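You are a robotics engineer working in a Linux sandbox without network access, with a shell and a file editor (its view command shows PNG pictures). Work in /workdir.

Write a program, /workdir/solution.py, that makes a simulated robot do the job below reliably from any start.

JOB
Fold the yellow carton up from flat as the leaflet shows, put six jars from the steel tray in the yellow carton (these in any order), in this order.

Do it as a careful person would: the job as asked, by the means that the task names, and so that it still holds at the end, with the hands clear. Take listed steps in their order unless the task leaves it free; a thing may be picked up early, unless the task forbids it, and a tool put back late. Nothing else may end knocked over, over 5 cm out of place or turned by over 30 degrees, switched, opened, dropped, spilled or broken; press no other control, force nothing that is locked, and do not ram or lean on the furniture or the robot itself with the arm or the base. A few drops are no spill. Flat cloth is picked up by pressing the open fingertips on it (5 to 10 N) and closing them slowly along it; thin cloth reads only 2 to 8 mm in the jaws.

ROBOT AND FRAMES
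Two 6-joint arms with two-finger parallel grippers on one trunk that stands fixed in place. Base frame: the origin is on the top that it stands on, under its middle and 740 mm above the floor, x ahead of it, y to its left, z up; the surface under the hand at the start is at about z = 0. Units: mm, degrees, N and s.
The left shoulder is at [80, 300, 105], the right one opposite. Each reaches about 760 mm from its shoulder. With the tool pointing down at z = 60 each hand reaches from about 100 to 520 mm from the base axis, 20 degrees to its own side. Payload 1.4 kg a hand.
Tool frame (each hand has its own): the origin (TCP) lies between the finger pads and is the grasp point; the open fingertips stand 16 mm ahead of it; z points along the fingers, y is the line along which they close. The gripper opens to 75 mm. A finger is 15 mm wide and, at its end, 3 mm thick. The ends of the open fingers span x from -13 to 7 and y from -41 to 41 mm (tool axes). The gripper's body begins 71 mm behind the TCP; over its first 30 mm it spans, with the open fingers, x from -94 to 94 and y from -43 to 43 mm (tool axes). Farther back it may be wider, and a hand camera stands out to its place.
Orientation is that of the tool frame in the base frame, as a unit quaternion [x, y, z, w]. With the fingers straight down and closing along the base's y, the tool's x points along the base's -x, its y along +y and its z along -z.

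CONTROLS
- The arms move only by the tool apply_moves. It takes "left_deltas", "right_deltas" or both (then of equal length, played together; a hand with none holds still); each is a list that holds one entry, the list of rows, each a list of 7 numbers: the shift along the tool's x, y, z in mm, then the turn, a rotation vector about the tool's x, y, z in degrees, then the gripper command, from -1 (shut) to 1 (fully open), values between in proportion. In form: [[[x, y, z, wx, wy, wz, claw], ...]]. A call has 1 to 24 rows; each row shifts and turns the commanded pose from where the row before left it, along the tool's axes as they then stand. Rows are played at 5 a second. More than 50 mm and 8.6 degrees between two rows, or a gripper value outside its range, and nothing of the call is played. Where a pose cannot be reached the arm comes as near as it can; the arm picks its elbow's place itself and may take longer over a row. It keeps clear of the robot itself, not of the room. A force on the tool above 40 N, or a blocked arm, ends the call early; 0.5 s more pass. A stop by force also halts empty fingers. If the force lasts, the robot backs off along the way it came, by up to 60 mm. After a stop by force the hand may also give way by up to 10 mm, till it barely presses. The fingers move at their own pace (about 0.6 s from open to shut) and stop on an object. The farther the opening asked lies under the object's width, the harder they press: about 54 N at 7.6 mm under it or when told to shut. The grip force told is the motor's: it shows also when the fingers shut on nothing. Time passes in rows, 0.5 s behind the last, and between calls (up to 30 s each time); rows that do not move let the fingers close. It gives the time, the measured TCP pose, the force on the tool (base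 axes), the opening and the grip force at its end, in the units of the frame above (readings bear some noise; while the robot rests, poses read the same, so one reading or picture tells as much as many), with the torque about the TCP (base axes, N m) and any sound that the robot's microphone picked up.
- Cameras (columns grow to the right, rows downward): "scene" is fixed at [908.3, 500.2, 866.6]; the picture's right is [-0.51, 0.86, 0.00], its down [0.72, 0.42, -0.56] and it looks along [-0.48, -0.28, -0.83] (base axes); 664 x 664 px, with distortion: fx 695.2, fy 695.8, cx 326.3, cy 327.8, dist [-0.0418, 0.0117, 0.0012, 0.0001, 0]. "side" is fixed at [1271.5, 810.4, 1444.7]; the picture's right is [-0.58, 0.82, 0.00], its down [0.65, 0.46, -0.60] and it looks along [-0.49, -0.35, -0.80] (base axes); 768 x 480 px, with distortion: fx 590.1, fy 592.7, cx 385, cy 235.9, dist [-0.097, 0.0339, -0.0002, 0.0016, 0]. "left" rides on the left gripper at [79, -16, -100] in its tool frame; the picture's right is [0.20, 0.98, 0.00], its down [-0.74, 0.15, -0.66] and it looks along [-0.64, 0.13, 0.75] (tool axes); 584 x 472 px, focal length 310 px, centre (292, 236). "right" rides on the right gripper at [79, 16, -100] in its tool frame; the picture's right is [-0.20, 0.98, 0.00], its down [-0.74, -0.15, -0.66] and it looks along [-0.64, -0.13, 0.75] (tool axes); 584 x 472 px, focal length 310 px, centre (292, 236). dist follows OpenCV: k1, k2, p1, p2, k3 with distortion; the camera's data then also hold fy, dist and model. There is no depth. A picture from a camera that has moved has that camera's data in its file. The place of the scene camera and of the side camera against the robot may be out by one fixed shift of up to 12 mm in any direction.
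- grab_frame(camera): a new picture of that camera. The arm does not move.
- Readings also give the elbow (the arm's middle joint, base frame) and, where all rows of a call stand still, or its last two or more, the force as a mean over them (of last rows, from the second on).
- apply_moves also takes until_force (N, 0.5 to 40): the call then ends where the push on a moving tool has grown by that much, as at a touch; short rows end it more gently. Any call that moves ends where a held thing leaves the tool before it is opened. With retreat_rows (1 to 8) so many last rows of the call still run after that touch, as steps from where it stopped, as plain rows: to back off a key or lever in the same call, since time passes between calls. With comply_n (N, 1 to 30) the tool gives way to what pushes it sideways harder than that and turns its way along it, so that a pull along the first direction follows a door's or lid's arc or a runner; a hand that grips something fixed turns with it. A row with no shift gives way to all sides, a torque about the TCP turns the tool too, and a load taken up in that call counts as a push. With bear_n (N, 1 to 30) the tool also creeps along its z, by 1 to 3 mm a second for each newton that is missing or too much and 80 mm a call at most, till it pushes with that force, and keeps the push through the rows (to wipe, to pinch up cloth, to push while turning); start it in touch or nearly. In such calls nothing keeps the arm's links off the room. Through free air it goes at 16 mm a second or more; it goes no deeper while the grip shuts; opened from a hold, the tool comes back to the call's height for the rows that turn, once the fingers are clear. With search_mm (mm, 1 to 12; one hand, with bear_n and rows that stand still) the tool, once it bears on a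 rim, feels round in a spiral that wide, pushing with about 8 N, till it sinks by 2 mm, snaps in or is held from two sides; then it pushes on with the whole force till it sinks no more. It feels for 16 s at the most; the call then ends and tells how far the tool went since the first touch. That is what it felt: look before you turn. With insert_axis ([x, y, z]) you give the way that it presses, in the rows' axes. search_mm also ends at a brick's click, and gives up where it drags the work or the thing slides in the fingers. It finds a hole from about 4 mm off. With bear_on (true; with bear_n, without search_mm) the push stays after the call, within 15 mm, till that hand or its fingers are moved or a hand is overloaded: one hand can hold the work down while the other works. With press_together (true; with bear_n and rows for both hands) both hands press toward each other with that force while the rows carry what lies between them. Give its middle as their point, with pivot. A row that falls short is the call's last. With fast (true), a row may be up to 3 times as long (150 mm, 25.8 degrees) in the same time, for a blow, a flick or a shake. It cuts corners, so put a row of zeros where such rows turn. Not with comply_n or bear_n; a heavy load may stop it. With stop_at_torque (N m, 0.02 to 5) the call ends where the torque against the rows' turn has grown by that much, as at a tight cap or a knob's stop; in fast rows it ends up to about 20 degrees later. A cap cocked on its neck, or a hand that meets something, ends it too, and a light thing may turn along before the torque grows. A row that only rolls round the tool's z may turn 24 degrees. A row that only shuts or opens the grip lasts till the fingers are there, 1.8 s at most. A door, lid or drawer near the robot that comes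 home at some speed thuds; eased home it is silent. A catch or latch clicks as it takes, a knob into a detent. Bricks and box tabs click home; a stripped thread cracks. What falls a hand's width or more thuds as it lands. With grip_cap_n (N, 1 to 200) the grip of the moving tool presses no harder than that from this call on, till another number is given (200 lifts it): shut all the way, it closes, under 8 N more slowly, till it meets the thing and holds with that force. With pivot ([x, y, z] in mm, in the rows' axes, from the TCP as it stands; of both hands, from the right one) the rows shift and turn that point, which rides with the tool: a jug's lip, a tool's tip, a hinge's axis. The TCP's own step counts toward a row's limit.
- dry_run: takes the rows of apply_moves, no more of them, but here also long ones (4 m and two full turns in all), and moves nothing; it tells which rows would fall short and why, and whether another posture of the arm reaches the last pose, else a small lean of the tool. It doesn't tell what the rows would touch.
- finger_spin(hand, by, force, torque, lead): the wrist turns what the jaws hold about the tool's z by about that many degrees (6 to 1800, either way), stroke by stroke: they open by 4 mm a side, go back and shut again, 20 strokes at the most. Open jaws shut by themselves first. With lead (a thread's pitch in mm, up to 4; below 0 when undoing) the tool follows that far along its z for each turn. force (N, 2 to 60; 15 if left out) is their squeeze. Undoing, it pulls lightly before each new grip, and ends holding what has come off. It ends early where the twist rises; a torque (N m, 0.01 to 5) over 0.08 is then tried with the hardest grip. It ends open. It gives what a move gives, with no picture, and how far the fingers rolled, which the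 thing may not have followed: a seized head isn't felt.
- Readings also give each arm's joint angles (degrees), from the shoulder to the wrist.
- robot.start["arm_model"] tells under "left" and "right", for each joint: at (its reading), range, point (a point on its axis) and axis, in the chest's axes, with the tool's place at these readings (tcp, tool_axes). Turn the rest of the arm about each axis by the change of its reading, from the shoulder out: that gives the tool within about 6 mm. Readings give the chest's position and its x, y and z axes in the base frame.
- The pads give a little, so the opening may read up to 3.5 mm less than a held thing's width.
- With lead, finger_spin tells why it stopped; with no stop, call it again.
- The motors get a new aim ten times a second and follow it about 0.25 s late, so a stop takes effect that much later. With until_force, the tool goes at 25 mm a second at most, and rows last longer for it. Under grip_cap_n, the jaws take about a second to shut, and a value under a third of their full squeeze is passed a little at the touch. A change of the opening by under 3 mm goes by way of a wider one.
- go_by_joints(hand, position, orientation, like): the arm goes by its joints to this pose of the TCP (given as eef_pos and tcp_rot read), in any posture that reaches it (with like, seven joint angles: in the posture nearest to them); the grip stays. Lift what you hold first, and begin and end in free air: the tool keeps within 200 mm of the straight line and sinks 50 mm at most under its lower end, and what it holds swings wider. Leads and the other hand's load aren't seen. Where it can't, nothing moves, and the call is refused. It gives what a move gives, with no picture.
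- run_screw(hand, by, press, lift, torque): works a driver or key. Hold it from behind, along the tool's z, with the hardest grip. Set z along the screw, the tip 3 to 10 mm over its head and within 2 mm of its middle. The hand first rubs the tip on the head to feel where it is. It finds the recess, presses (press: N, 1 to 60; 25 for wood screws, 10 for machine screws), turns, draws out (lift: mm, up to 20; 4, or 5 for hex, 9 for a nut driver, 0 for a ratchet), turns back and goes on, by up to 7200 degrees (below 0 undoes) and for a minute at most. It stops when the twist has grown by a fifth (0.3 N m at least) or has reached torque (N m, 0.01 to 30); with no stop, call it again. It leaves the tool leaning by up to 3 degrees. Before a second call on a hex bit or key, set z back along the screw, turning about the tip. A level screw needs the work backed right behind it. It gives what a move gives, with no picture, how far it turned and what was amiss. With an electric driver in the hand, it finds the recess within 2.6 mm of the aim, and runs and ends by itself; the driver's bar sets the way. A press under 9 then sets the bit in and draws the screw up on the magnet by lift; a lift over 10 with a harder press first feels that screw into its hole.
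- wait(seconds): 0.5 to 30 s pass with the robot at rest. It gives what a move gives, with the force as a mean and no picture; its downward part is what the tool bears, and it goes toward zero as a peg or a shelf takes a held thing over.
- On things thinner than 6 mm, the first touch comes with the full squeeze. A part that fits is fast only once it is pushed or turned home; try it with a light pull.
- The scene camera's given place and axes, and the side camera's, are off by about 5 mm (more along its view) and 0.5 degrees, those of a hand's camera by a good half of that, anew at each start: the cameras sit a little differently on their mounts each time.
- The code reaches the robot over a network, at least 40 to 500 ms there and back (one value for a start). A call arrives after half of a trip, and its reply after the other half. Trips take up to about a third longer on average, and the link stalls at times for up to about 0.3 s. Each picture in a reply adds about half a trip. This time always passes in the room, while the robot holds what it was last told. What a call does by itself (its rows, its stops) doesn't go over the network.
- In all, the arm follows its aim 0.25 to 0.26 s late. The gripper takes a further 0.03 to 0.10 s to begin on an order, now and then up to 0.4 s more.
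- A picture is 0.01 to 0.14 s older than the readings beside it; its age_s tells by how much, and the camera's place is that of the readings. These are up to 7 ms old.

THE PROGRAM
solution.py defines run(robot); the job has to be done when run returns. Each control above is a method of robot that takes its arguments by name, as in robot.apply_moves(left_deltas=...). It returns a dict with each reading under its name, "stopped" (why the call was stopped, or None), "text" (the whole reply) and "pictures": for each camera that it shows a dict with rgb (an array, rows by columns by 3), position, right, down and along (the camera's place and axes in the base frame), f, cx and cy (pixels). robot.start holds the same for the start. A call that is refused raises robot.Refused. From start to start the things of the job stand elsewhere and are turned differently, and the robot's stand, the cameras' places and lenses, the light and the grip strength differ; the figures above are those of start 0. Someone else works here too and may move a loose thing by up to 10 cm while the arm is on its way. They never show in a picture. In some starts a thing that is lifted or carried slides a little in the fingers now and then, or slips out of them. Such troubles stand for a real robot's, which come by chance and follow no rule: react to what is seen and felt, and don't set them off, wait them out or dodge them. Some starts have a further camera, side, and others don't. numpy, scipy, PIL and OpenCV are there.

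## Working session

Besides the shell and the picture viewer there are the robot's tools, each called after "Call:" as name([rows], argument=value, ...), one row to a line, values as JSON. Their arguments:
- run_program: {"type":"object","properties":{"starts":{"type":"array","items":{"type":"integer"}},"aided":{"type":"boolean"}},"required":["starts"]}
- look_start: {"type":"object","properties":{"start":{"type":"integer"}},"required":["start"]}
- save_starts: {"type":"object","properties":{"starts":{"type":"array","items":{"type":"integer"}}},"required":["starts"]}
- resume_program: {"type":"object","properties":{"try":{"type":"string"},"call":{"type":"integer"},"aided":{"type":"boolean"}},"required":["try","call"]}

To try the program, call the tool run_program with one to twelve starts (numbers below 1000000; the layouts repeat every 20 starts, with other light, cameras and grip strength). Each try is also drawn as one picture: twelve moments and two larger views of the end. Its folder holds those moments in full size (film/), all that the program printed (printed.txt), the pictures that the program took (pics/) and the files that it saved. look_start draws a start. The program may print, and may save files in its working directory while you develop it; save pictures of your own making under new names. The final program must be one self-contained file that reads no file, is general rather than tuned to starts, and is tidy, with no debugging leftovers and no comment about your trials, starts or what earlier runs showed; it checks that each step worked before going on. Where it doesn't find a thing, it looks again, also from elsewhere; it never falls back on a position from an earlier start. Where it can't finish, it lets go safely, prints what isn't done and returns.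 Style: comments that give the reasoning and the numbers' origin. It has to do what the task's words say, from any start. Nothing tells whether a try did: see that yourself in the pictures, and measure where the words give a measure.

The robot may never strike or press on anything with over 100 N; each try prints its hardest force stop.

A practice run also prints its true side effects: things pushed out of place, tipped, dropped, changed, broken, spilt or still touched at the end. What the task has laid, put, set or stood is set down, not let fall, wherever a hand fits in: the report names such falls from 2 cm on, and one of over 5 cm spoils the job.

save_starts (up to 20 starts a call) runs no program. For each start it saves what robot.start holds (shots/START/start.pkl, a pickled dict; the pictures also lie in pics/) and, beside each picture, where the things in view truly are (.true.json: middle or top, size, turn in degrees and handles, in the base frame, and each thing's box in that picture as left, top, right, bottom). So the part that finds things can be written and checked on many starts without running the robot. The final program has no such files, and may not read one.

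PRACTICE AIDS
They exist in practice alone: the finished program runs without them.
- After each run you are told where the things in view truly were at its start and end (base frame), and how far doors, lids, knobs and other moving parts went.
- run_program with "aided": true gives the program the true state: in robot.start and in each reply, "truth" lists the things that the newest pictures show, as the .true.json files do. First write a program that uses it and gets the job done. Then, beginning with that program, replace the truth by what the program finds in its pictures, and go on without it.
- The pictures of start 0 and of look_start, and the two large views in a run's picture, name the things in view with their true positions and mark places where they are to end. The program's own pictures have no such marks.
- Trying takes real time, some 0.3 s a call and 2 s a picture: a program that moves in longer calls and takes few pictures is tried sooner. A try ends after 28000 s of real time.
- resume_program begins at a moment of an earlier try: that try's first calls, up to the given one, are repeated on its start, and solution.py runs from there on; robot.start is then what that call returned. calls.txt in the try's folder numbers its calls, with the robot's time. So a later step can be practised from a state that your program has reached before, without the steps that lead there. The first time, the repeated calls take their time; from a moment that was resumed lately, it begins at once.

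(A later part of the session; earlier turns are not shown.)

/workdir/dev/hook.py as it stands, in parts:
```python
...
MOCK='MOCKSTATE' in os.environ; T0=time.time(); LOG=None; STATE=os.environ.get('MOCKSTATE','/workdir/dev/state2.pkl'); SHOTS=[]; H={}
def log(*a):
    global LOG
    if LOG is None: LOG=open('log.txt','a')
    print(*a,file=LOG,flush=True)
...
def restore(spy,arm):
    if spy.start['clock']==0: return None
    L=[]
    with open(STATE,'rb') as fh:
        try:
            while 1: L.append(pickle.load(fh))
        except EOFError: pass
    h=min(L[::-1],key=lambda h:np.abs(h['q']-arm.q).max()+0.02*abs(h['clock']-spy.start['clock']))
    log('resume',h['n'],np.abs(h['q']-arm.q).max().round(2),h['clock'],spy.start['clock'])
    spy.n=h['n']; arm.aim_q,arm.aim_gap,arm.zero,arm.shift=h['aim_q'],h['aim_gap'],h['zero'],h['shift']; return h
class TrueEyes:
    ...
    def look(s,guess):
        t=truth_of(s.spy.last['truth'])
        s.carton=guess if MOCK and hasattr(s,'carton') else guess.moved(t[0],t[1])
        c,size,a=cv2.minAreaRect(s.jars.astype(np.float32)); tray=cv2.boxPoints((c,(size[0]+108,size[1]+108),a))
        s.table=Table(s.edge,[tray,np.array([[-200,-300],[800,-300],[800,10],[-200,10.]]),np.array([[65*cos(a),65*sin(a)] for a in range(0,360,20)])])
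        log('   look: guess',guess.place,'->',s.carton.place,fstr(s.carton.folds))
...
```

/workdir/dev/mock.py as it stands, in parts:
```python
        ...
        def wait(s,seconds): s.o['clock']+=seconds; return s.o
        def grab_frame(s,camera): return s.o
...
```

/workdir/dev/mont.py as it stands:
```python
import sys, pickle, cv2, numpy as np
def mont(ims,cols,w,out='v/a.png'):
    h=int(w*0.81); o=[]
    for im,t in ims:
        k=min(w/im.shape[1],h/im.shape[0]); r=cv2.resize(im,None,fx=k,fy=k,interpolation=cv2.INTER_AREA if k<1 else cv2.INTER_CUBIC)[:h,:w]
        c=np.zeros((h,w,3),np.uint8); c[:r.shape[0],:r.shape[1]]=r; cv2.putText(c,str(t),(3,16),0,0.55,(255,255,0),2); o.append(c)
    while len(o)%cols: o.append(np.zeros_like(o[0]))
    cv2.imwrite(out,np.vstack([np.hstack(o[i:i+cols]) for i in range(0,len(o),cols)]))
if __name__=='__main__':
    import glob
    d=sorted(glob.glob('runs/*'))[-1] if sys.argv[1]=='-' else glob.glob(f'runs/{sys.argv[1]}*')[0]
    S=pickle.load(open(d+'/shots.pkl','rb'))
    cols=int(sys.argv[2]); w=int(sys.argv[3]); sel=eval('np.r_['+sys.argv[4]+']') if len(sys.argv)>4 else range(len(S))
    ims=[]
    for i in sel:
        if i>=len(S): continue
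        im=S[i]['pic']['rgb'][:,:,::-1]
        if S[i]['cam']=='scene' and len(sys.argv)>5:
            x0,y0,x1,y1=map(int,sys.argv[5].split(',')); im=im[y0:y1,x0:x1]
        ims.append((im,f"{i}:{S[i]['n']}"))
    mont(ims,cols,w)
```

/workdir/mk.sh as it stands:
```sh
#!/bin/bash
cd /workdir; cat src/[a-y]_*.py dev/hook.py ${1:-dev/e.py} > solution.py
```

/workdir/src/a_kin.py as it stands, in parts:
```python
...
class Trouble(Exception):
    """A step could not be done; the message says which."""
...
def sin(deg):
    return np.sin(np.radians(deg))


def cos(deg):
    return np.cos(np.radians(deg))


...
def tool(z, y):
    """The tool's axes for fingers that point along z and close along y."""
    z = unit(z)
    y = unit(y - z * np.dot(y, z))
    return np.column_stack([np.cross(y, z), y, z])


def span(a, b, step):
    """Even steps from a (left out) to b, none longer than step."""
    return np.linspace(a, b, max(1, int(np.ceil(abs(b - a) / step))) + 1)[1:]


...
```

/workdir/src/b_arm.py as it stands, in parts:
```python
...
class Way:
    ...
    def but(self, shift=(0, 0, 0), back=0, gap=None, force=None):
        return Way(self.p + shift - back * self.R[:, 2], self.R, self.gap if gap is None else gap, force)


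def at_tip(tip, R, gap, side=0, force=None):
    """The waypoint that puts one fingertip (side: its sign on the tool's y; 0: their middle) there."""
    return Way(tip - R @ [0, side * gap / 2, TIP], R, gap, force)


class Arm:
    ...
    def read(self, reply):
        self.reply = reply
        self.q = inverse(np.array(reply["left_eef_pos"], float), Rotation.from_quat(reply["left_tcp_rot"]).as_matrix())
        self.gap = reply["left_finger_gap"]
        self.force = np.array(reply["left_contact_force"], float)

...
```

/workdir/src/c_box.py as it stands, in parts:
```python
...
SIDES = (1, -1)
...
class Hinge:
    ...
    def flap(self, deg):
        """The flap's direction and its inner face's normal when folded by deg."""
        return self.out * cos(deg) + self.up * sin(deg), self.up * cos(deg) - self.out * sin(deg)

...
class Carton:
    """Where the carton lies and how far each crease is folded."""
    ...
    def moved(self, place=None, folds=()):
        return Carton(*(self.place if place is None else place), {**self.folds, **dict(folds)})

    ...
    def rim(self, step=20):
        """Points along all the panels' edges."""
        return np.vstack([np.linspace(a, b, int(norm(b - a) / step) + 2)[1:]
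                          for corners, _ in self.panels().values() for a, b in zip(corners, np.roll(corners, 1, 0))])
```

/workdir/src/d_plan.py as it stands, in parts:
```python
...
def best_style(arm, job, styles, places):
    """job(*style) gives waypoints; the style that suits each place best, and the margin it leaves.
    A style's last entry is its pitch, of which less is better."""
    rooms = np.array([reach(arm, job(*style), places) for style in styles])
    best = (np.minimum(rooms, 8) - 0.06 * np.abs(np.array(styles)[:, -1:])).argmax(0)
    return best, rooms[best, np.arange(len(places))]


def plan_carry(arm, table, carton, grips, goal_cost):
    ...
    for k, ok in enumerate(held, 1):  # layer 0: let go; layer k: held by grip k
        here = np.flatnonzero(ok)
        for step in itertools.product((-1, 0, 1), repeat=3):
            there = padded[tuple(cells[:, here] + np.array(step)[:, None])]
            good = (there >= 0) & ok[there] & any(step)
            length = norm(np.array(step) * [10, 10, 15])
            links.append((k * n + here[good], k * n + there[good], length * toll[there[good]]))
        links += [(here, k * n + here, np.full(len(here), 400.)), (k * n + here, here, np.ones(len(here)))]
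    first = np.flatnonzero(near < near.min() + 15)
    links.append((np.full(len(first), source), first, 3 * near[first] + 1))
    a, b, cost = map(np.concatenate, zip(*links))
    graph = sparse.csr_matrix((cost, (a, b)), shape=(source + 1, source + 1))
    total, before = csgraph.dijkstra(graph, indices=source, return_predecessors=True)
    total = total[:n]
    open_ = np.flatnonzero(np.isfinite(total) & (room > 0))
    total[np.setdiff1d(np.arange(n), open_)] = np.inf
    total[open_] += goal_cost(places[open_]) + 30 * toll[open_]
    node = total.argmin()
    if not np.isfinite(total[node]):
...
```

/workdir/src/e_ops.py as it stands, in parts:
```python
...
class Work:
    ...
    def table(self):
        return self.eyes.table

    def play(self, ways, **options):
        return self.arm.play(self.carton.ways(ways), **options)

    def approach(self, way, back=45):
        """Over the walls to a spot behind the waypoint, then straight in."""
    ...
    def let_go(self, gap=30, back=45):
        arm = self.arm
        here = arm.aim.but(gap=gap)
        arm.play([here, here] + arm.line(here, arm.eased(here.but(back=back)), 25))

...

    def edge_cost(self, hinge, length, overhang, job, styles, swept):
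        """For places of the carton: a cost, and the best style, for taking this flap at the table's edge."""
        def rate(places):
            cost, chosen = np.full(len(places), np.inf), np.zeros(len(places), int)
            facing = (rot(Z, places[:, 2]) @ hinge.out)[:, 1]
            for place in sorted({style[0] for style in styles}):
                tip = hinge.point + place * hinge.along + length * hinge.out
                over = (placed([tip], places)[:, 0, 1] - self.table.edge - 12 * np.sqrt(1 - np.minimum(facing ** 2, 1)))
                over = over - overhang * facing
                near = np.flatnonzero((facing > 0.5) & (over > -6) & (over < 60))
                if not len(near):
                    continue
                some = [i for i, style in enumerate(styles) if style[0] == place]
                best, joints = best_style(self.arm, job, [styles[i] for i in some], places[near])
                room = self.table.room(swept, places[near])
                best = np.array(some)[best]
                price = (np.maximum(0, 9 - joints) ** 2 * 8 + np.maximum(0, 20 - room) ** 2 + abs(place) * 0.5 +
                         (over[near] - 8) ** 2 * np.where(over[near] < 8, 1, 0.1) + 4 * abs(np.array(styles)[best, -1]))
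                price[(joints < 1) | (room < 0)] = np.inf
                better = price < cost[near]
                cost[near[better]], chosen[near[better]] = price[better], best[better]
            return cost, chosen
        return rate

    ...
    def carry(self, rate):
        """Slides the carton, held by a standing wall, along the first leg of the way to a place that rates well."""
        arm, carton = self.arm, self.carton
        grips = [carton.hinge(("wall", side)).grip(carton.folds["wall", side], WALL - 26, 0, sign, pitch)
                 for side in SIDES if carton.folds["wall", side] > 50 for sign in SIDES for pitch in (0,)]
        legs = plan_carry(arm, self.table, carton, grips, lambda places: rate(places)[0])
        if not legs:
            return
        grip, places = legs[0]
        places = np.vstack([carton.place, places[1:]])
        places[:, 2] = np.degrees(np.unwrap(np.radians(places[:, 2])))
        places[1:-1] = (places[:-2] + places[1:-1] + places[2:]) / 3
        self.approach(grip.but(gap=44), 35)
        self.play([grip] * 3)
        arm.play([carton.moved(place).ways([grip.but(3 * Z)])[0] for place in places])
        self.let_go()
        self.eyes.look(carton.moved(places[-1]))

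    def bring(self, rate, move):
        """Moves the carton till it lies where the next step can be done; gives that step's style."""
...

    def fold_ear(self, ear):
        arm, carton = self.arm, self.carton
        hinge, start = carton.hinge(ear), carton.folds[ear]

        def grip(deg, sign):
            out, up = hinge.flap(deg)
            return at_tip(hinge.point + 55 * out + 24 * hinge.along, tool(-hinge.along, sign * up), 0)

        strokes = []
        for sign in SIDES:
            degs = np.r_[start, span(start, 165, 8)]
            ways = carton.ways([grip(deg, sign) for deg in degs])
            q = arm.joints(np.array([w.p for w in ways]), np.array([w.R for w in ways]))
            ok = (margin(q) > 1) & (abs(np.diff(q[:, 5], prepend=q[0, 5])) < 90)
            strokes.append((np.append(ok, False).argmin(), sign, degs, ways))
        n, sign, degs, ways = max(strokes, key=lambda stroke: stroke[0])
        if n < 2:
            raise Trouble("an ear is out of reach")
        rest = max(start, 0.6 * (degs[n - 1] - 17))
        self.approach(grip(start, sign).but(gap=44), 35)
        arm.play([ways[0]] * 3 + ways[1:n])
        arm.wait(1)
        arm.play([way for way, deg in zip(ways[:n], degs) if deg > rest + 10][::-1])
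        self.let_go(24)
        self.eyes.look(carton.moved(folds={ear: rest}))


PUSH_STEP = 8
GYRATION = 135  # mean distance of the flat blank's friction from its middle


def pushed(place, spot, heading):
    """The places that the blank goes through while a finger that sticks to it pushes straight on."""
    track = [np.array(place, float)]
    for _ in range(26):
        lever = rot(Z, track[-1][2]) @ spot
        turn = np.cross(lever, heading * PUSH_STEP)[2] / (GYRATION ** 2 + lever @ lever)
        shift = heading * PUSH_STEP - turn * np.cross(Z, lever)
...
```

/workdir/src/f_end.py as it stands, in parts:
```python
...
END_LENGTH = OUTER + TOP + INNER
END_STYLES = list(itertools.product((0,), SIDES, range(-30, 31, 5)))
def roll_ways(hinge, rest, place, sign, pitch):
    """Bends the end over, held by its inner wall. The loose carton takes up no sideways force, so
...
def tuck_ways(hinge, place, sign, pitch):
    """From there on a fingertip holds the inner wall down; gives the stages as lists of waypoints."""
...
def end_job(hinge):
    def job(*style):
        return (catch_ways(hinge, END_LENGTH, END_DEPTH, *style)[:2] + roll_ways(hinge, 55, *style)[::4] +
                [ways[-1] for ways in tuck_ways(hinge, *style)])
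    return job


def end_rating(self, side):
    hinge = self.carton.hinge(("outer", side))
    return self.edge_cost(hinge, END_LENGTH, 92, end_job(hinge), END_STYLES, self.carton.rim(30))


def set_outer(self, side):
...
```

```bash
cd /workdir; python3 - <<'E'
s=open('src/e_ops.py').read()
s=s.replace("def edge_cost(self, hinge, length, overhang, job, styles, swept):","def edge_cost(self, hinge, length, overhang, job, styles, swept, also=()):")
s=s.replace("""                room = self.table.room(swept, places[near])
""","""                for other in also:
                    joints = np.minimum(joints, best_style(self.arm, *other, places[near])[1] + 4)
                room = self.table.room(swept, places[near])
""")
i=s.index("    def fold_ear"); j=s.index("PUSH_STEP = 8")
s=s[:i]+'''    def fold_ear(self, ear):
        arm, carton = self.arm, self.carton
        hinge, start = carton.hinge(ear), carton.folds[ear]
        for top in range(EAR_BEND, int(start) + 40, -10):
            job = ear_job(hinge, start, top, 8)
            best, room = best_style(arm, job, EAR_STYLES, carton.place[None])
            if room[0] > 0:
                break
        else:
            raise Trouble("an ear is out of reach")
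        style, rest = EAR_STYLES[best[0]], 0.62 * (top - 17)
        ways = job(*style)
        self.approach(ways[0].but(gap=44), 35)
        self.play([ways[0]] * 2 + ways)
        arm.wait(1)
        self.play(ear_job(hinge, top, rest + 8, 8)(*style)[1:])
        self.let_go(24)
        self.eyes.look(carton.moved(folds={ear: rest}))


EAR_BEND = 160
EAR_STYLES = list(itertools.product(SIDES, (-15, 0, 15)))


def ear_job(hinge, start, end, step):
    """Swings an ear, pinched from above 55 mm from its crease and about 20 mm deep."""
    def job(sign, pitch):
        ways = []
        for deg in np.r_[start, span(start, end, step)]:
            out, up = hinge.flap(deg)
            R = tool(out * sin(pitch) - hinge.along * cos(pitch), sign * up)
            ways.append(at_tip(hinge.point + 55 * out + 26 * hinge.along, R, 0))
        return ways
    return job


'''+s[j:]
open('src/e_ops.py','w').write(s)
s=open('src/f_end.py').read()
s=s.replace("""    return self.edge_cost(hinge, END_LENGTH, 92, end_job(hinge), END_STYLES, self.carton.rim(30))""","""    ears = [(ear_job(self.carton.hinge(ear), 0, EAR_BEND, 40), EAR_STYLES)
            for ear in (("ear", side, v) for v in SIDES) if self.carton.folds[ear] < 60]
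    return self.edge_cost(hinge, END_LENGTH, 92, end_job(hinge), END_STYLES, self.carton.rim(30), ears)""")
open('src/f_end.py','w').write(s)
E
cat > dev/e.py <<'E'
@guard
def run(w,arm,spy):
    if MOCK: w.eyes.look(Carton(342,265,-133).moved(folds={('wall',1):83,('wall',-1):79}))
    w.bring(end_rating(w,-1),w.carry)
    for v in SIDES: w.fold_ear(('ear',-1,v))
    spy.grab_frame(camera='scene')
    set_outer(w,-1)
    spy.grab_frame(camera='scene');spy.grab_frame(camera='left')
E
./mk.sh; python3 dev/mock.py 8; grep -E "look|style" /tmp/mock/log.txt | cut -c1-150
```

```text
8 61s  real 5
   look: guess [0. 0. 0.] -> [293. 197.  -1.] 
   look: guess [ 342.  265. -133.] -> [ 342.  265. -133.] w+83 w-79
   look: guess [370. 290. -60.] -> [370. 290. -60.] w+83 w-79
   look: guess [370. 290. -60.] -> [370. 290. -60.] w+83 w-79 e-+89
   look: guess [370. 290. -60.] -> [370. 290. -60.] w+83 w-79 e-+89 e--89
style (0, -1, 20)
   look: guess [370. 290. -60.] -> [370. 290. -60.] w+83 w-79 e-+89 e--89 o-58
```

Call:
resume_program(try="runs/011_start8", call=25, aided=true)

```text
start 8: the program ran to its end; ended at 123 s after 16 calls; force stops 0; side effects: none; picture: runs/012_start8/film.png
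truly, at the start (base frame, mm): yellow carton middle [293.0, 197.0, 2.0], turned 179.0 degrees; jar middle [710.0, 294.0, 54.0], turned 161.0 degrees; yellow carton inside top [293.0, 193.0, 3.0], turned 179.0 degrees; jar middle [794.0, 275.0, 54.0], turned 178.0 degrees; jar middle [755.0, 104.0, 54.0], turned 153.0 degrees; jar middle [691.0, 208.0, 54.0], turned 170.0 degrees; jar middle [775.0, 189.0, 54.0], turned -174.0 degrees; jar middle [671.0, 123.0, 54.0], turned 175.0 degrees; yellow carton left front ear middle [464.0, 311.0, 2.0], turned to 0.0 degrees (shut 90.0, open 0.0); yellow carton front wall middle [295.0, 315.0, 2.0], turned to 0.0 degrees (shut 90.0, open 0.0); yellow carton left outer wall middle [450.0, 194.0, 2.0], turned to 0.0 degrees (shut 90.0, open 0.0); yellow carton left wall top middle [480.0, 194.0, 2.0], turned to 0.0 degrees (shut 90.0, open 0.0); leaflet middle [362.0, -116.0, 133.0], turned -178.0 degrees; yellow carton left inner wall middle [510.0, 193.0, 2.0], turned to 0.0 degrees (shut 90.0, open 0.0); yellow carton left back ear middle [460.0, 77.0, 2.0], turned to 0.0 degrees (shut 90.0, open 0.0); yellow carton back wall middle [291.0, 79.0, 2.0], turned to 0.0 degrees (shut 90.0, open 0.0)
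truly, at the end (base frame, mm): yellow carton middle [374.0, 266.0, 2.0], turned 116.0 degrees; jar middle [710.0, 294.0, 54.0], turned 161.0 degrees; yellow carton inside top [370.0, 264.0, 3.0], turned 116.0 degrees; jar middle [794.0, 275.0, 54.0], turned 178.0 degrees; jar middle [755.0, 104.0, 54.0], turned 153.0 degrees; jar middle [691.0, 208.0, 54.0], turned 170.0 degrees; jar middle [775.0, 189.0, 54.0], turned -174.0 degrees; jar middle [671.0, 123.0, 54.0], turned 175.0 degrees; yellow carton right back ear middle [266.0, 361.0, 33.0], turned to 82.8 degrees (shut 90.0, open 0.0); yellow carton right outer wall middle [304.0, 407.0, 2.0], turned to 0.3 degrees (shut 90.0, open 0.0); yellow carton right wall top middle [291.0, 434.0, 2.0], turned to -0.1 degrees (shut 90.0, open 0.0); yellow carton right front ear middle [364.0, 409.0, 33.0], turned to 83.1 degrees (shut 90.0, open 0.0); yellow carton right inner wall middle [278.0, 460.0, 2.0], turned to -0.1 degrees (shut 90.0, open 0.0); yellow carton back wall middle [288.0, 224.0, 28.0], turned to 81.1 degrees (shut 90.0, open 0.0); leaflet middle [362.0, -116.0, 133.0], turned -178.0 degrees; yellow carton front wall middle [459.0, 308.0, 28.0], turned to 81.6 degrees (shut 90.0, open 0.0)
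truly, parts that move: yellow carton left front ear turns from 90 (shut) to 0 (open) degrees: 0 at the start, -14.1 to 0 on the way, -0.7 at the end; yellow carton front wall turns from 90 (shut) to 0 (open) degrees: 0 at the start, 0 to 142.9 on the way, 81.6 at the end; yellow carton left outer wall turns from 90 (shut) to 0 (open) degrees: 0 at the start, 0 to 2.2 on the way, 0.1 at the end; yellow carton left wall top turns from 90 (shut) to 0 (open) degrees: 0 at the start, 0 to 0 on the way, 0 at the end; yellow carton left inner wall turns from 90 (shut) to 0 (open) degrees: 0 at the start, 0 to 0 on the way, 0 at the end; yellow carton left back ear turns from 90 (shut) to 0 (open) degrees: 0 at the start, -0.8 to 1.1 on the way, -0.8 at the end; yellow carton back wall turns from 90 (shut) to 0 (open) degrees: 0 at the start, -0.1 to 139.6 on the way, 81.1 at the end; yellow carton right back ear turns from 90 (shut) to 0 (open) degrees: 0 at the start, -6.9 to 151.9 on the way, 82.8 at the end
```

```bash
cd /workdir; ./L; python3 dev/mont.py - 3 440
```

```text
resume 23 0.38 75.2 75.1
 look: guess [350. 280. -135.] -> [341. 264. -132.] w+83 w-82
24 81s approach p [412 200 47] e [-1 0 2] f [1 0 2] g 44.3 | [341 264 -132] w+83 w-82
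25 82s carry p [412 200 46] e [-1 0 2] f [0 0 1] g 2.1 | [340 265 -132] w+83 w-82
26 85s carry p [453 338 46] e [0 0 -1] f [8 1 2] g 2.1 | [368 290 -61] w+82 w-81
27 87s let_go p [458 341 88] e [0 0 -4] f [2 1 -1] g 29.9 | [368 290 -61] w+82 w-81
 look: guess [370. 290. -60.] -> [368. 290. -61.] w+82 w-81
28 93s approach p [367 423 93] e [0 -2 -1] f [-1 0 -1] g 44.2 | [368 290 -61] w+82 w-81
29 97s approach p [366 496 47] e [1 -1 4] f [1 1 1] g 44.2 | [368 290 -61] w+82 w-81
30 103s fold_ear p [396 394 47] e [-4 0 1] f [-4 -1 0] g 2.0 | [382 288 -54] e-+153 w+81 w-81
31 104s fold_ear p [397 394 47] e [-3 0 2] f [-3 0 0] g 2.0 | [383 288 -55] e-+153 w+81 w-81
32 106s fold_ear p [347 415 51] e [0 -2 1] f [-6 -4 -1] g 2.0 | [382 287 -56] e-+91 w+82 w-81
33 108s let_go p [351 417 91] e [-1 -2 -4] f [-3 -1 -2] g 24.3 | [382 287 -56] e-+83 w+82 w-81
 look: guess [368. 290. -61.] -> [382. 287. -56.] w+82 w-81 e-+83
34 112s approach p [198 383 46] e [-1 0 3] f [-1 1 1] g 43.9 | [382 287 -56] e-+83 w-81 w+82
35 118s fold_ear p [275 304 50] e [1 -2 4] f [6 -2 4] g 2.1 | [375 266 -64] e--152 w-81 e-+83 w+82
36 119s fold_ear p [275 304 50] e [1 -2 4] f [2 -1 2] g 2.1 | [375 266 -64] e--152 w-81 e-+83 w+82
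37 121s fold_ear p [279 362 55] e [1 -1 4] f [2 0 3] g 2.1 | [374 266 -64] e--90 e-+83 w-81 w+82
38 123s let_go p [272 359 94] e [0 0 -1] f [0 0 -1] g 24.1 | [374 266 -64] e--83 e-+83 w-81 w+82
 look: guess [382. 287. -56.] -> [374. 266. -64.] w+82 w-81 e-+83 e--83
FAIL [('run', 'set_outer(w,-1)'), ('set_outer', 'style = END_STYLES[self.bring(end_rating(self, side), self.c'), ('bring', 'raise Trouble("the carton could not be brought to the table\'')] Trouble("the carton could not b
real 253
```

View /workdir/v/a.png

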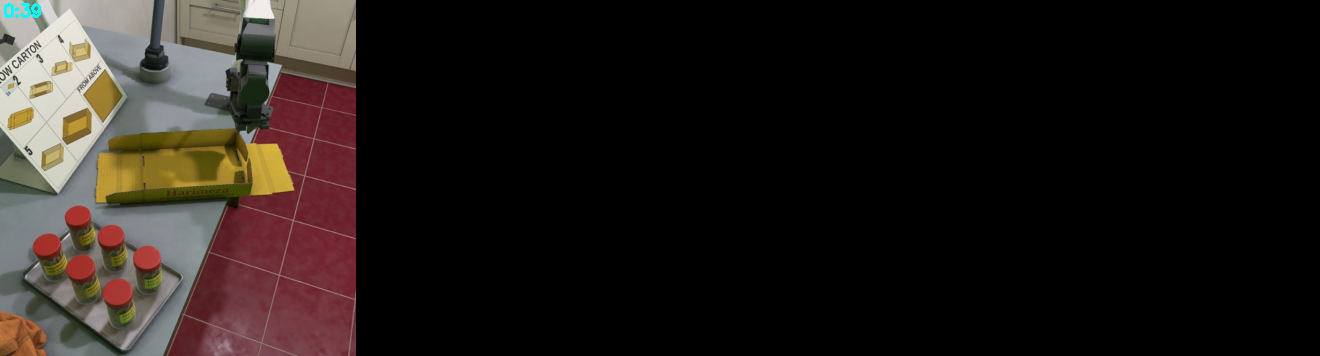

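```bash
cd /workdir; tail -2 runs/012_start8/calls.txt | cut -c1-200; python3 - <<'E'
s=open('src/d_plan.py').read()
s=s.replace("""    first = np.flatnonzero(near < near.min() + 15)
    links.append((np.full(len(first), source), first, 3 * near[first] + 1))
""","""        first = np.flatnonzero(ok & (near < near.min() + 15))
        links.append((np.full(len(first), source), k * n + first, 3 * near[first] + 1))
""")
open('src/d_plan.py','w').write(s)
s=open('src/e_ops.py').read()
s=s.replace("""        if not legs:
            return
""","").replace("places = np.vstack([carton.place, places[1:]])","places = np.vstack([carton.place, places[1:-1], places[-1]])")
open('src/e_ops.py','w').write(s)
s=open('dev/hook.py').read()
s=s.replace("spy.n=h['n'];","spy.n=globals().get('CALL',h['n']);")
open('dev/hook.py','w').write(s)
E
cat > dev/e.py <<'E'
CALL=41
@guard
def run(w,arm,spy):
    if MOCK: w.eyes.look(Carton(374,266,-64).moved(folds={('wall',1):83,('wall',-1):79,('ear',-1,1):83,('ear',-1,-1):83}))
    set_outer(w,-1)
    spy.grab_frame(camera='scene');spy.grab_frame(camera='left')
E
./mk.sh; python3 dev/mock.py 8; grep -E "look|style" /tmp/mock/log.txt | cut -c1-150
```

```text
40 122.9 s apply_moves
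41 123.0 s grab_frame
8 32s  real 4
   look: guess [0. 0. 0.] -> [293. 197.  -1.] 
   look: guess [374. 266. -64.] -> [374. 266. -64.] w+83 w-79 e-+83 e--83
   look: guess [370.  290.  -52.5] -> [370.  290.  -52.5] w+83 w-79 e-+83 e--83
style (0, -1, 30)
   look: guess [370.  290.  -52.5] -> [370.  290.  -52.5] w+83 w-79 e-+83 e--83 o-58
```

Call:
resume_program(try="runs/012_start8", call=41, aided=true)

```text
start 8: the program ran to its end; ended at 160 s after 15 calls; force stops 0; side effects: none; picture: runs/013_start8/film.png
truly, at the start (base frame, mm): yellow carton middle [293.0, 197.0, 2.0], turned 179.0 degrees; jar middle [710.0, 294.0, 54.0], turned 161.0 degrees; yellow carton inside top [293.0, 193.0, 3.0], turned 179.0 degrees; jar middle [794.0, 275.0, 54.0], turned 178.0 degrees; jar middle [755.0, 104.0, 54.0], turned 153.0 degrees; jar middle [691.0, 208.0, 54.0], turned 170.0 degrees; jar middle [775.0, 189.0, 54.0], turned -174.0 degrees; jar middle [671.0, 123.0, 54.0], turned 175.0 degrees; yellow carton left front ear middle [464.0, 311.0, 2.0], turned to 0.0 degrees (shut 90.0, open 0.0); yellow carton front wall middle [295.0, 315.0, 2.0], turned to 0.0 degrees (shut 90.0, open 0.0); yellow carton left outer wall middle [450.0, 194.0, 2.0], turned to 0.0 degrees (shut 90.0, open 0.0); yellow carton left wall top middle [480.0, 194.0, 2.0], turned to 0.0 degrees (shut 90.0, open 0.0); leaflet middle [362.0, -116.0, 133.0], turned -178.0 degrees; yellow carton left inner wall middle [510.0, 193.0, 2.0], turned to 0.0 degrees (shut 90.0, open 0.0); yellow carton left back ear middle [460.0, 77.0, 2.0], turned to 0.0 degrees (shut 90.0, open 0.0); yellow carton back wall middle [291.0, 79.0, 2.0], turned to 0.0 degrees (shut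 90.0, open 0.0)
truly, at the end (base frame, mm): yellow carton middle [368.0, 273.0, 2.0], turned 119.0 degrees; jar middle [710.0, 294.0, 54.0], turned 161.0 degrees; yellow carton inside top [364.0, 271.0, 3.0], turned 119.0 degrees; jar middle [794.0, 275.0, 54.0], turned 178.0 degrees; jar middle [755.0, 104.0, 54.0], turned 153.0 degrees; jar middle [691.0, 208.0, 54.0], turned 170.0 degrees; jar middle [775.0, 189.0, 54.0], turned -174.0 degrees; jar middle [671.0, 123.0, 54.0], turned 175.0 degrees; yellow carton right inner wall middle [282.0, 429.0, 73.0], turned to -0.2 degrees (shut 90.0, open 0.0); yellow carton right wall top middle [290.0, 415.0, 48.0], turned to 1.3 degrees (shut 90.0, open 0.0); yellow carton right back ear middle [250.0, 362.0, 39.0], turned to 80.2 degrees (shut 90.0, open 0.0); yellow carton right outer wall middle [298.0, 401.0, 24.0], turned to 55.8 degrees (shut 90.0, open 0.0); yellow carton right front ear middle [356.0, 418.0, 38.0], turned to 82.9 degrees (shut 90.0, open 0.0); leaflet middle [362.0, -116.0, 133.0], turned -178.0 degrees; yellow carton back wall middle [280.0, 225.0, 27.0], turned to 71.2 degrees (shut 90.0, open 0.0); yellow carton front wall middle [455.0, 321.0, 27.0], turned to 73.0 degrees (shut 90.0, open 0.0)
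truly, parts that move: yellow carton left front ear turns from 90 (shut) to 0 (open) degrees: 0 at the start, -0.7 to 0 on the way, -0.7 at the end; yellow carton front wall turns from 90 (shut) to 0 (open) degrees: 0 at the start, 0 to 83.1 on the way, 73 at the end; yellow carton left outer wall turns from 90 (shut) to 0 (open) degrees: 0 at the start, 0 to 0.1 on the way, 0 at the end; yellow carton left wall top turns from 90 (shut) to 0 (open) degrees: 0 at the start, 0 to 0 on the way, 0 at the end; yellow carton left inner wall turns from 90 (shut) to 0 (open) degrees: 0 at the start, 0 to 0 on the way, 0 at the end; yellow carton left back ear turns from 90 (shut) to 0 (open) degrees: 0 at the start, -0.8 to 0 on the way, -0.8 at the end; yellow carton back wall turns from 90 (shut) to 0 (open) degrees: 0 at the start, 0 to 81.6 on the way, 71.2 at the end; yellow carton right back ear turns from 90 (shut) to 0 (open) degrees: -0.8 at the start, -0.8 to 147.6 on the way, 80.2 at the end
```

```bash
cd /workdir; ./L; python3 dev/mont.py - 2 500
```

```text
resume 38 0.34 122.9 123.6
 look: guess [382. 287. -56.] -> [368. 256. -67.] w+81 w-81 e-+83 e--80
42 131s approach p [276 216 45] e [-1 -1 1] f [1 0 3] g 44.2 | [368 256 -67] w-81 e--80 w+81 e-+83
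43 132s carry p [276 217 44] e [-1 -1 1] f [2 -1 1] g 2.3 | [367 255 -67] w-80 e--80 w+81 e-+83
44 133s carry p [283 230 46] e [-2 0 -1] f [-4 1 -2] g 2.3 | [369 278 -61] w-80 e--80 w+81 e-+83
45 135s let_go p [276 227 91] e [-2 0 -1] f [-1 3 -3] g 29.8 | [369 278 -61] w-80 e--80 w+81 e-+83
 look: guess [370. 280. -60.] -> [369. 278. -61.] w+81 w-80 e-+83 e--80
style (0, -1, 25)
46 141s approach p [245 487 40] e [-1 0 2] f [1 0 1] g 75.2 | [369 278 -61] e--80 e-+83 w-80 w+81
47 142s approach p [245 488 -9] e [-1 1 2] f [0 0 1] g 75.2 | [369 278 -61] e--80 e-+83 w-80 w+81
48 144s set_outer p [277 431 -12] e [0 1 0] f [-1 6 -2] g 75.2 | [374 272 -61] e--80 e-+83 w-80 w+81
49 146s set_outer p [278 427 38] e [0 -2 1] f [0 -1 -1] g 2.8 | [371 273 -61] z4 t1 t-4 o-31 e--80 e-+82 w-80 w+81
50 148s set_outer p [302 388 62] e [2 -1 1] f [-5 -1 -3] g 2.4 | [370 271 -62] z3 t-4 o-85 e--88 e-+89 w-78 w+81
51 150s set_outer p [315 369 61] e [7 -4 3] f [-1 1 0] g 3.2 | [376 263 -62] t-10 o-97 e--134 e-+142 w-77 w+78
52 156s set_outer p [315 368 61] e [7 -5 2] f [-1 0 1] g 2.4 | [375 265 -62] t-6 o-100 e--135 e-+141 w-72 w+73
53 158s set_outer p [287 412 56] e [0 -1 1] f [-1 -4 -1] g 2.5 | [368 273 -61] z3 t1 o-60 e--80 e-+83 w-71 w+73
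54 160s let_go p [236 426 122] e [-2 -1 0] f [1 -2 -2] g 30.6 | [368 273 -61] e--80 o-56 e-+83 w-71 w+73
 look: guess [369. 278. -61.] -> [368. 273. -61.] w+73 w-71 e-+83 e--80 o-56
real 185
```

View /workdir/v/a.png

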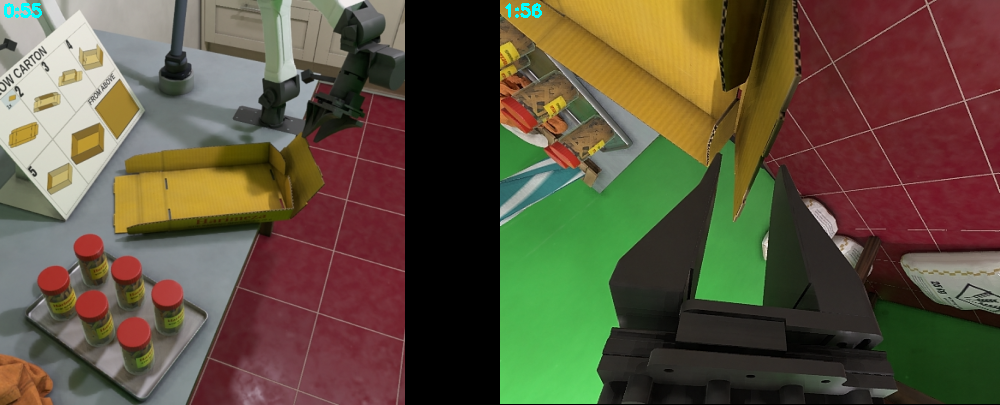

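```bash
cd /workdir; tail -1 runs/013_start8/calls.txt | cut -c1-200; cat > dev/e.py <<'E'
CALL=54
@guard
def run(w,arm,spy):
    if MOCK: w.eyes.look(Carton(368,273,-61).moved(folds={('wall',1):73,('wall',-1):71,('ear',-1,1):83,('ear',-1,-1):83,('outer',-1):56}))
    side=-1; c=w.carton; hinge=c.hinge(('outer',side)); rest=c.folds['outer',side]
    job=lambda *st: roll_ways(hinge,rest,*st)+[x[-1] for x in tuck_ways(hinge,*st)]
    b,r=best_style(arm,job,END_STYLES,c.place[None]); style=END_STYLES[b[0]]; log(style,r)
    ways=roll_ways(hinge,rest,*style)
    w.approach(ways[0].but(gap=36),30); w.play([ways[0]]*3)
    w.play(ways[:7]); w.play(ways[7:]); spy.grab_frame(camera='scene')
    for i,st in enumerate(tuck_ways(hinge,*style)):
        w.play(st)
        if i in(1,2,5,6,7): spy.grab_frame(camera='scene')
    w.play([st[-1].but(gap=0)]*3); w.let_go(30,50); spy.grab_frame(camera='scene');spy.grab_frame(camera='left')
E
./mk.sh; python3 dev/mock.py 8; sed -n 3p /tmp/mock/log.txt | cut -c1-150
```

```text
56 160.2 s grab_frame
8 25s  real 2
(0, -1, 30) [8.]
```

Call:
resume_program(try="runs/013_start8", call=54, aided=true)

```text
start 8: the program ran to its end; ended at 184 s after 22 calls; force stops 0; side effects: carton right inner is still touched; picture: runs/014_start8/film.png
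truly, at the start (base frame, mm): yellow carton middle [293.0, 197.0, 2.0], turned 179.0 degrees; jar middle [710.0, 294.0, 54.0], turned 161.0 degrees; yellow carton inside top [293.0, 193.0, 3.0], turned 179.0 degrees; jar middle [794.0, 275.0, 54.0], turned 178.0 degrees; jar middle [755.0, 104.0, 54.0], turned 153.0 degrees; jar middle [691.0, 208.0, 54.0], turned 170.0 degrees; jar middle [775.0, 189.0, 54.0], turned -174.0 degrees; jar middle [671.0, 123.0, 54.0], turned 175.0 degrees; yellow carton left front ear middle [464.0, 311.0, 2.0], turned to 0.0 degrees (shut 90.0, open 0.0); yellow carton front wall middle [295.0, 315.0, 2.0], turned to 0.0 degrees (shut 90.0, open 0.0); yellow carton left outer wall middle [450.0, 194.0, 2.0], turned to 0.0 degrees (shut 90.0, open 0.0); yellow carton left wall top middle [480.0, 194.0, 2.0], turned to 0.0 degrees (shut 90.0, open 0.0); leaflet middle [362.0, -116.0, 133.0], turned -178.0 degrees; yellow carton left inner wall middle [510.0, 193.0, 2.0], turned to 0.0 degrees (shut 90.0, open 0.0); yellow carton left back ear middle [460.0, 77.0, 2.0], turned to 0.0 degrees (shut 90.0, open 0.0); yellow carton back wall middle [291.0, 79.0, 2.0], turned to 0.0 degrees (shut 90.0, open 0.0)
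truly, at the end (base frame, mm): yellow carton middle [358.0, 336.0, 2.0], turned 135.0 degrees; jar middle [710.0, 294.0, 54.0], turned 161.0 degrees; yellow carton inside top [355.0, 334.0, 3.0], turned 135.0 degrees; jar middle [794.0, 275.0, 54.0], turned 178.0 degrees; jar middle [755.0, 104.0, 54.0], turned 153.0 degrees; jar middle [691.0, 208.0, 54.0], turned 170.0 degrees; jar middle [775.0, 189.0, 54.0], turned -174.0 degrees; jar middle [671.0, 123.0, 54.0], turned 175.0 degrees; yellow carton right inner wall middle [276.0, 419.0, 65.0], turned to 40.4 degrees (shut 90.0, open 0.0); yellow carton right wall top middle [257.0, 438.0, 56.0], turned to 50.4 degrees (shut 90.0, open 0.0); yellow carton right outer wall middle [261.0, 434.0, 27.0], turned to 74.5 degrees (shut 90.0, open 0.0); yellow carton right back ear middle [228.0, 391.0, 32.0], turned to 86.9 degrees (shut 90.0, open 0.0); yellow carton right front ear middle [304.0, 465.0, 31.0], turned to 87.4 degrees (shut 90.0, open 0.0); yellow carton back wall middle [290.0, 269.0, 28.0], turned to 82.1 degrees (shut 90.0, open 0.0); yellow carton front wall middle [425.0, 403.0, 28.0], turned to 83.9 degrees (shut 90.0, open 0.0); leaflet middle [362.0, -116.0, 133.0], turned -178.0 degrees
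truly, parts that move: yellow carton left front ear turns from 90 (shut) to 0 (open) degrees: 0 at the start, 0 to 0 on the way, 0 at the end; yellow carton front wall turns from 90 (shut) to 0 (open) degrees: 0 at the start, 0 to 84.3 on the way, 83.9 at the end; yellow carton left outer wall turns from 90 (shut) to 0 (open) degrees: 0 at the start, -0.1 to 0.1 on the way, -0.1 at the end; yellow carton left wall top turns from 90 (shut) to 0 (open) degrees: 0 at the start, 0 to 0 on the way, 0 at the end; yellow carton left inner wall turns from 90 (shut) to 0 (open) degrees: 0 at the start, 0 to 0 on the way, 0 at the end; yellow carton left back ear turns from 90 (shut) to 0 (open) degrees: 0 at the start, -0.8 to 0 on the way, -0.8 at the end; yellow carton back wall turns from 90 (shut) to 0 (open) degrees: 0 at the start, 0 to 84.2 on the way, 82.1 at the end; yellow carton right back ear turns from 90 (shut) to 0 (open) degrees: 80.3 at the start, 79.6 to 136.2 on the way, 86.9 at the end
```

```bash
cd /workdir; ./L; python3 dev/mont.py - 4 330 0:8 330,130,630,430
```

```text
resume 54 0.21 160.0 160.1
 look: guess [369. 278. -61.] -> [368. 273. -61.] w+73 w-71 e-+83 e--80 o-56
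(0, -1, 30) [5.2]
55 162s approach p [269 436 93] e [0 0 2] f [-1 2 2] g 36.5 | [368 273 -61] o-56 e--80 e-+83 w-71 w+73
56 163s run p [269 437 93] e [0 1 2] f [-1 1 1] g 1.8 | [368 272 -61] o-55 e--80 e-+83 w-71 w+73
57 165s run p [298 388 110] e [4 -2 5] f [-2 0 0] g 1.8 | [366 275 -62] i-11 t-10 o-79 e--86 e-+86 w-71 w+73
58 167s run p [316 352 84] e [0 2 3] f [4 -4 0] g 1.8 | [363 288 -60] i-39 t-21 o-94 e--104 e-+104 w-73 w+73
60 169s run p [316 351 85] e [-2 4 8] f [0 -1 2] g 14.3 | [364 285 -60] i-33 t-17 o-95 e--106 e-+106 w-73 w+73
61 170s run p [321 347 83] e [-5 9 11] f [5 -2 5] g 28.5 | [364 284 -60] i-35 t-19 o-95 e--106 e-+106 w-73 w+73
63 173s run p [323 351 85] e [-3 8 11] f [0 2 6] g 28.4 | [364 284 -60] i-42 t-32 o-95 e--111 e-+112 w-76 w+76
65 174s run p [323 352 81] e [3 -2 11] f [3 0 6] g 0.0 | [368 277 -60] i-45 t-35 o-94 e--111 e-+112 w-77 w+77
66 175s run p [326 346 76] e [2 -2 9] f [-1 0 4] g 0.0 | [368 277 -60] i-52 t-36 o-93 e--107 e-+107 w-80 w+80
67 177s run p [313 369 81] e [2 -1 4] f [2 -1 4] g 54.3 | [365 283 -60] i-56 t-40 o-91 e--93 e-+93 w-81 w+81
69 179s run p [312 393 66] e [3 14 15] f [-4 0 8] g 44.4 | [363 292 -58] z32 t20 i-62 t-47 o-91 e--93 e-+93 w-82 w+82
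71 181s run p [314 401 47] e [6 18 9] f [1 5 6] g 12.5 | [364 311 -51] z61 t43 i-58 t-72 o-90 e--92 e-+92 w-84 w+84
73 182s run p [314 393 46] e [6 10 8] f [0 2 5] g 0.0 | [367 309 -52] z32 t25 i-58 t-73 o-89 e--91 e-+90 w-84 w+84
74 184s let_go p [304 385 88] e [-4 3 0] f [0 0 -2] g 30.0 | [358 336 -45] i-41 t-51 o-75 e--87 e-+87 w-82 w+84
real 202
```

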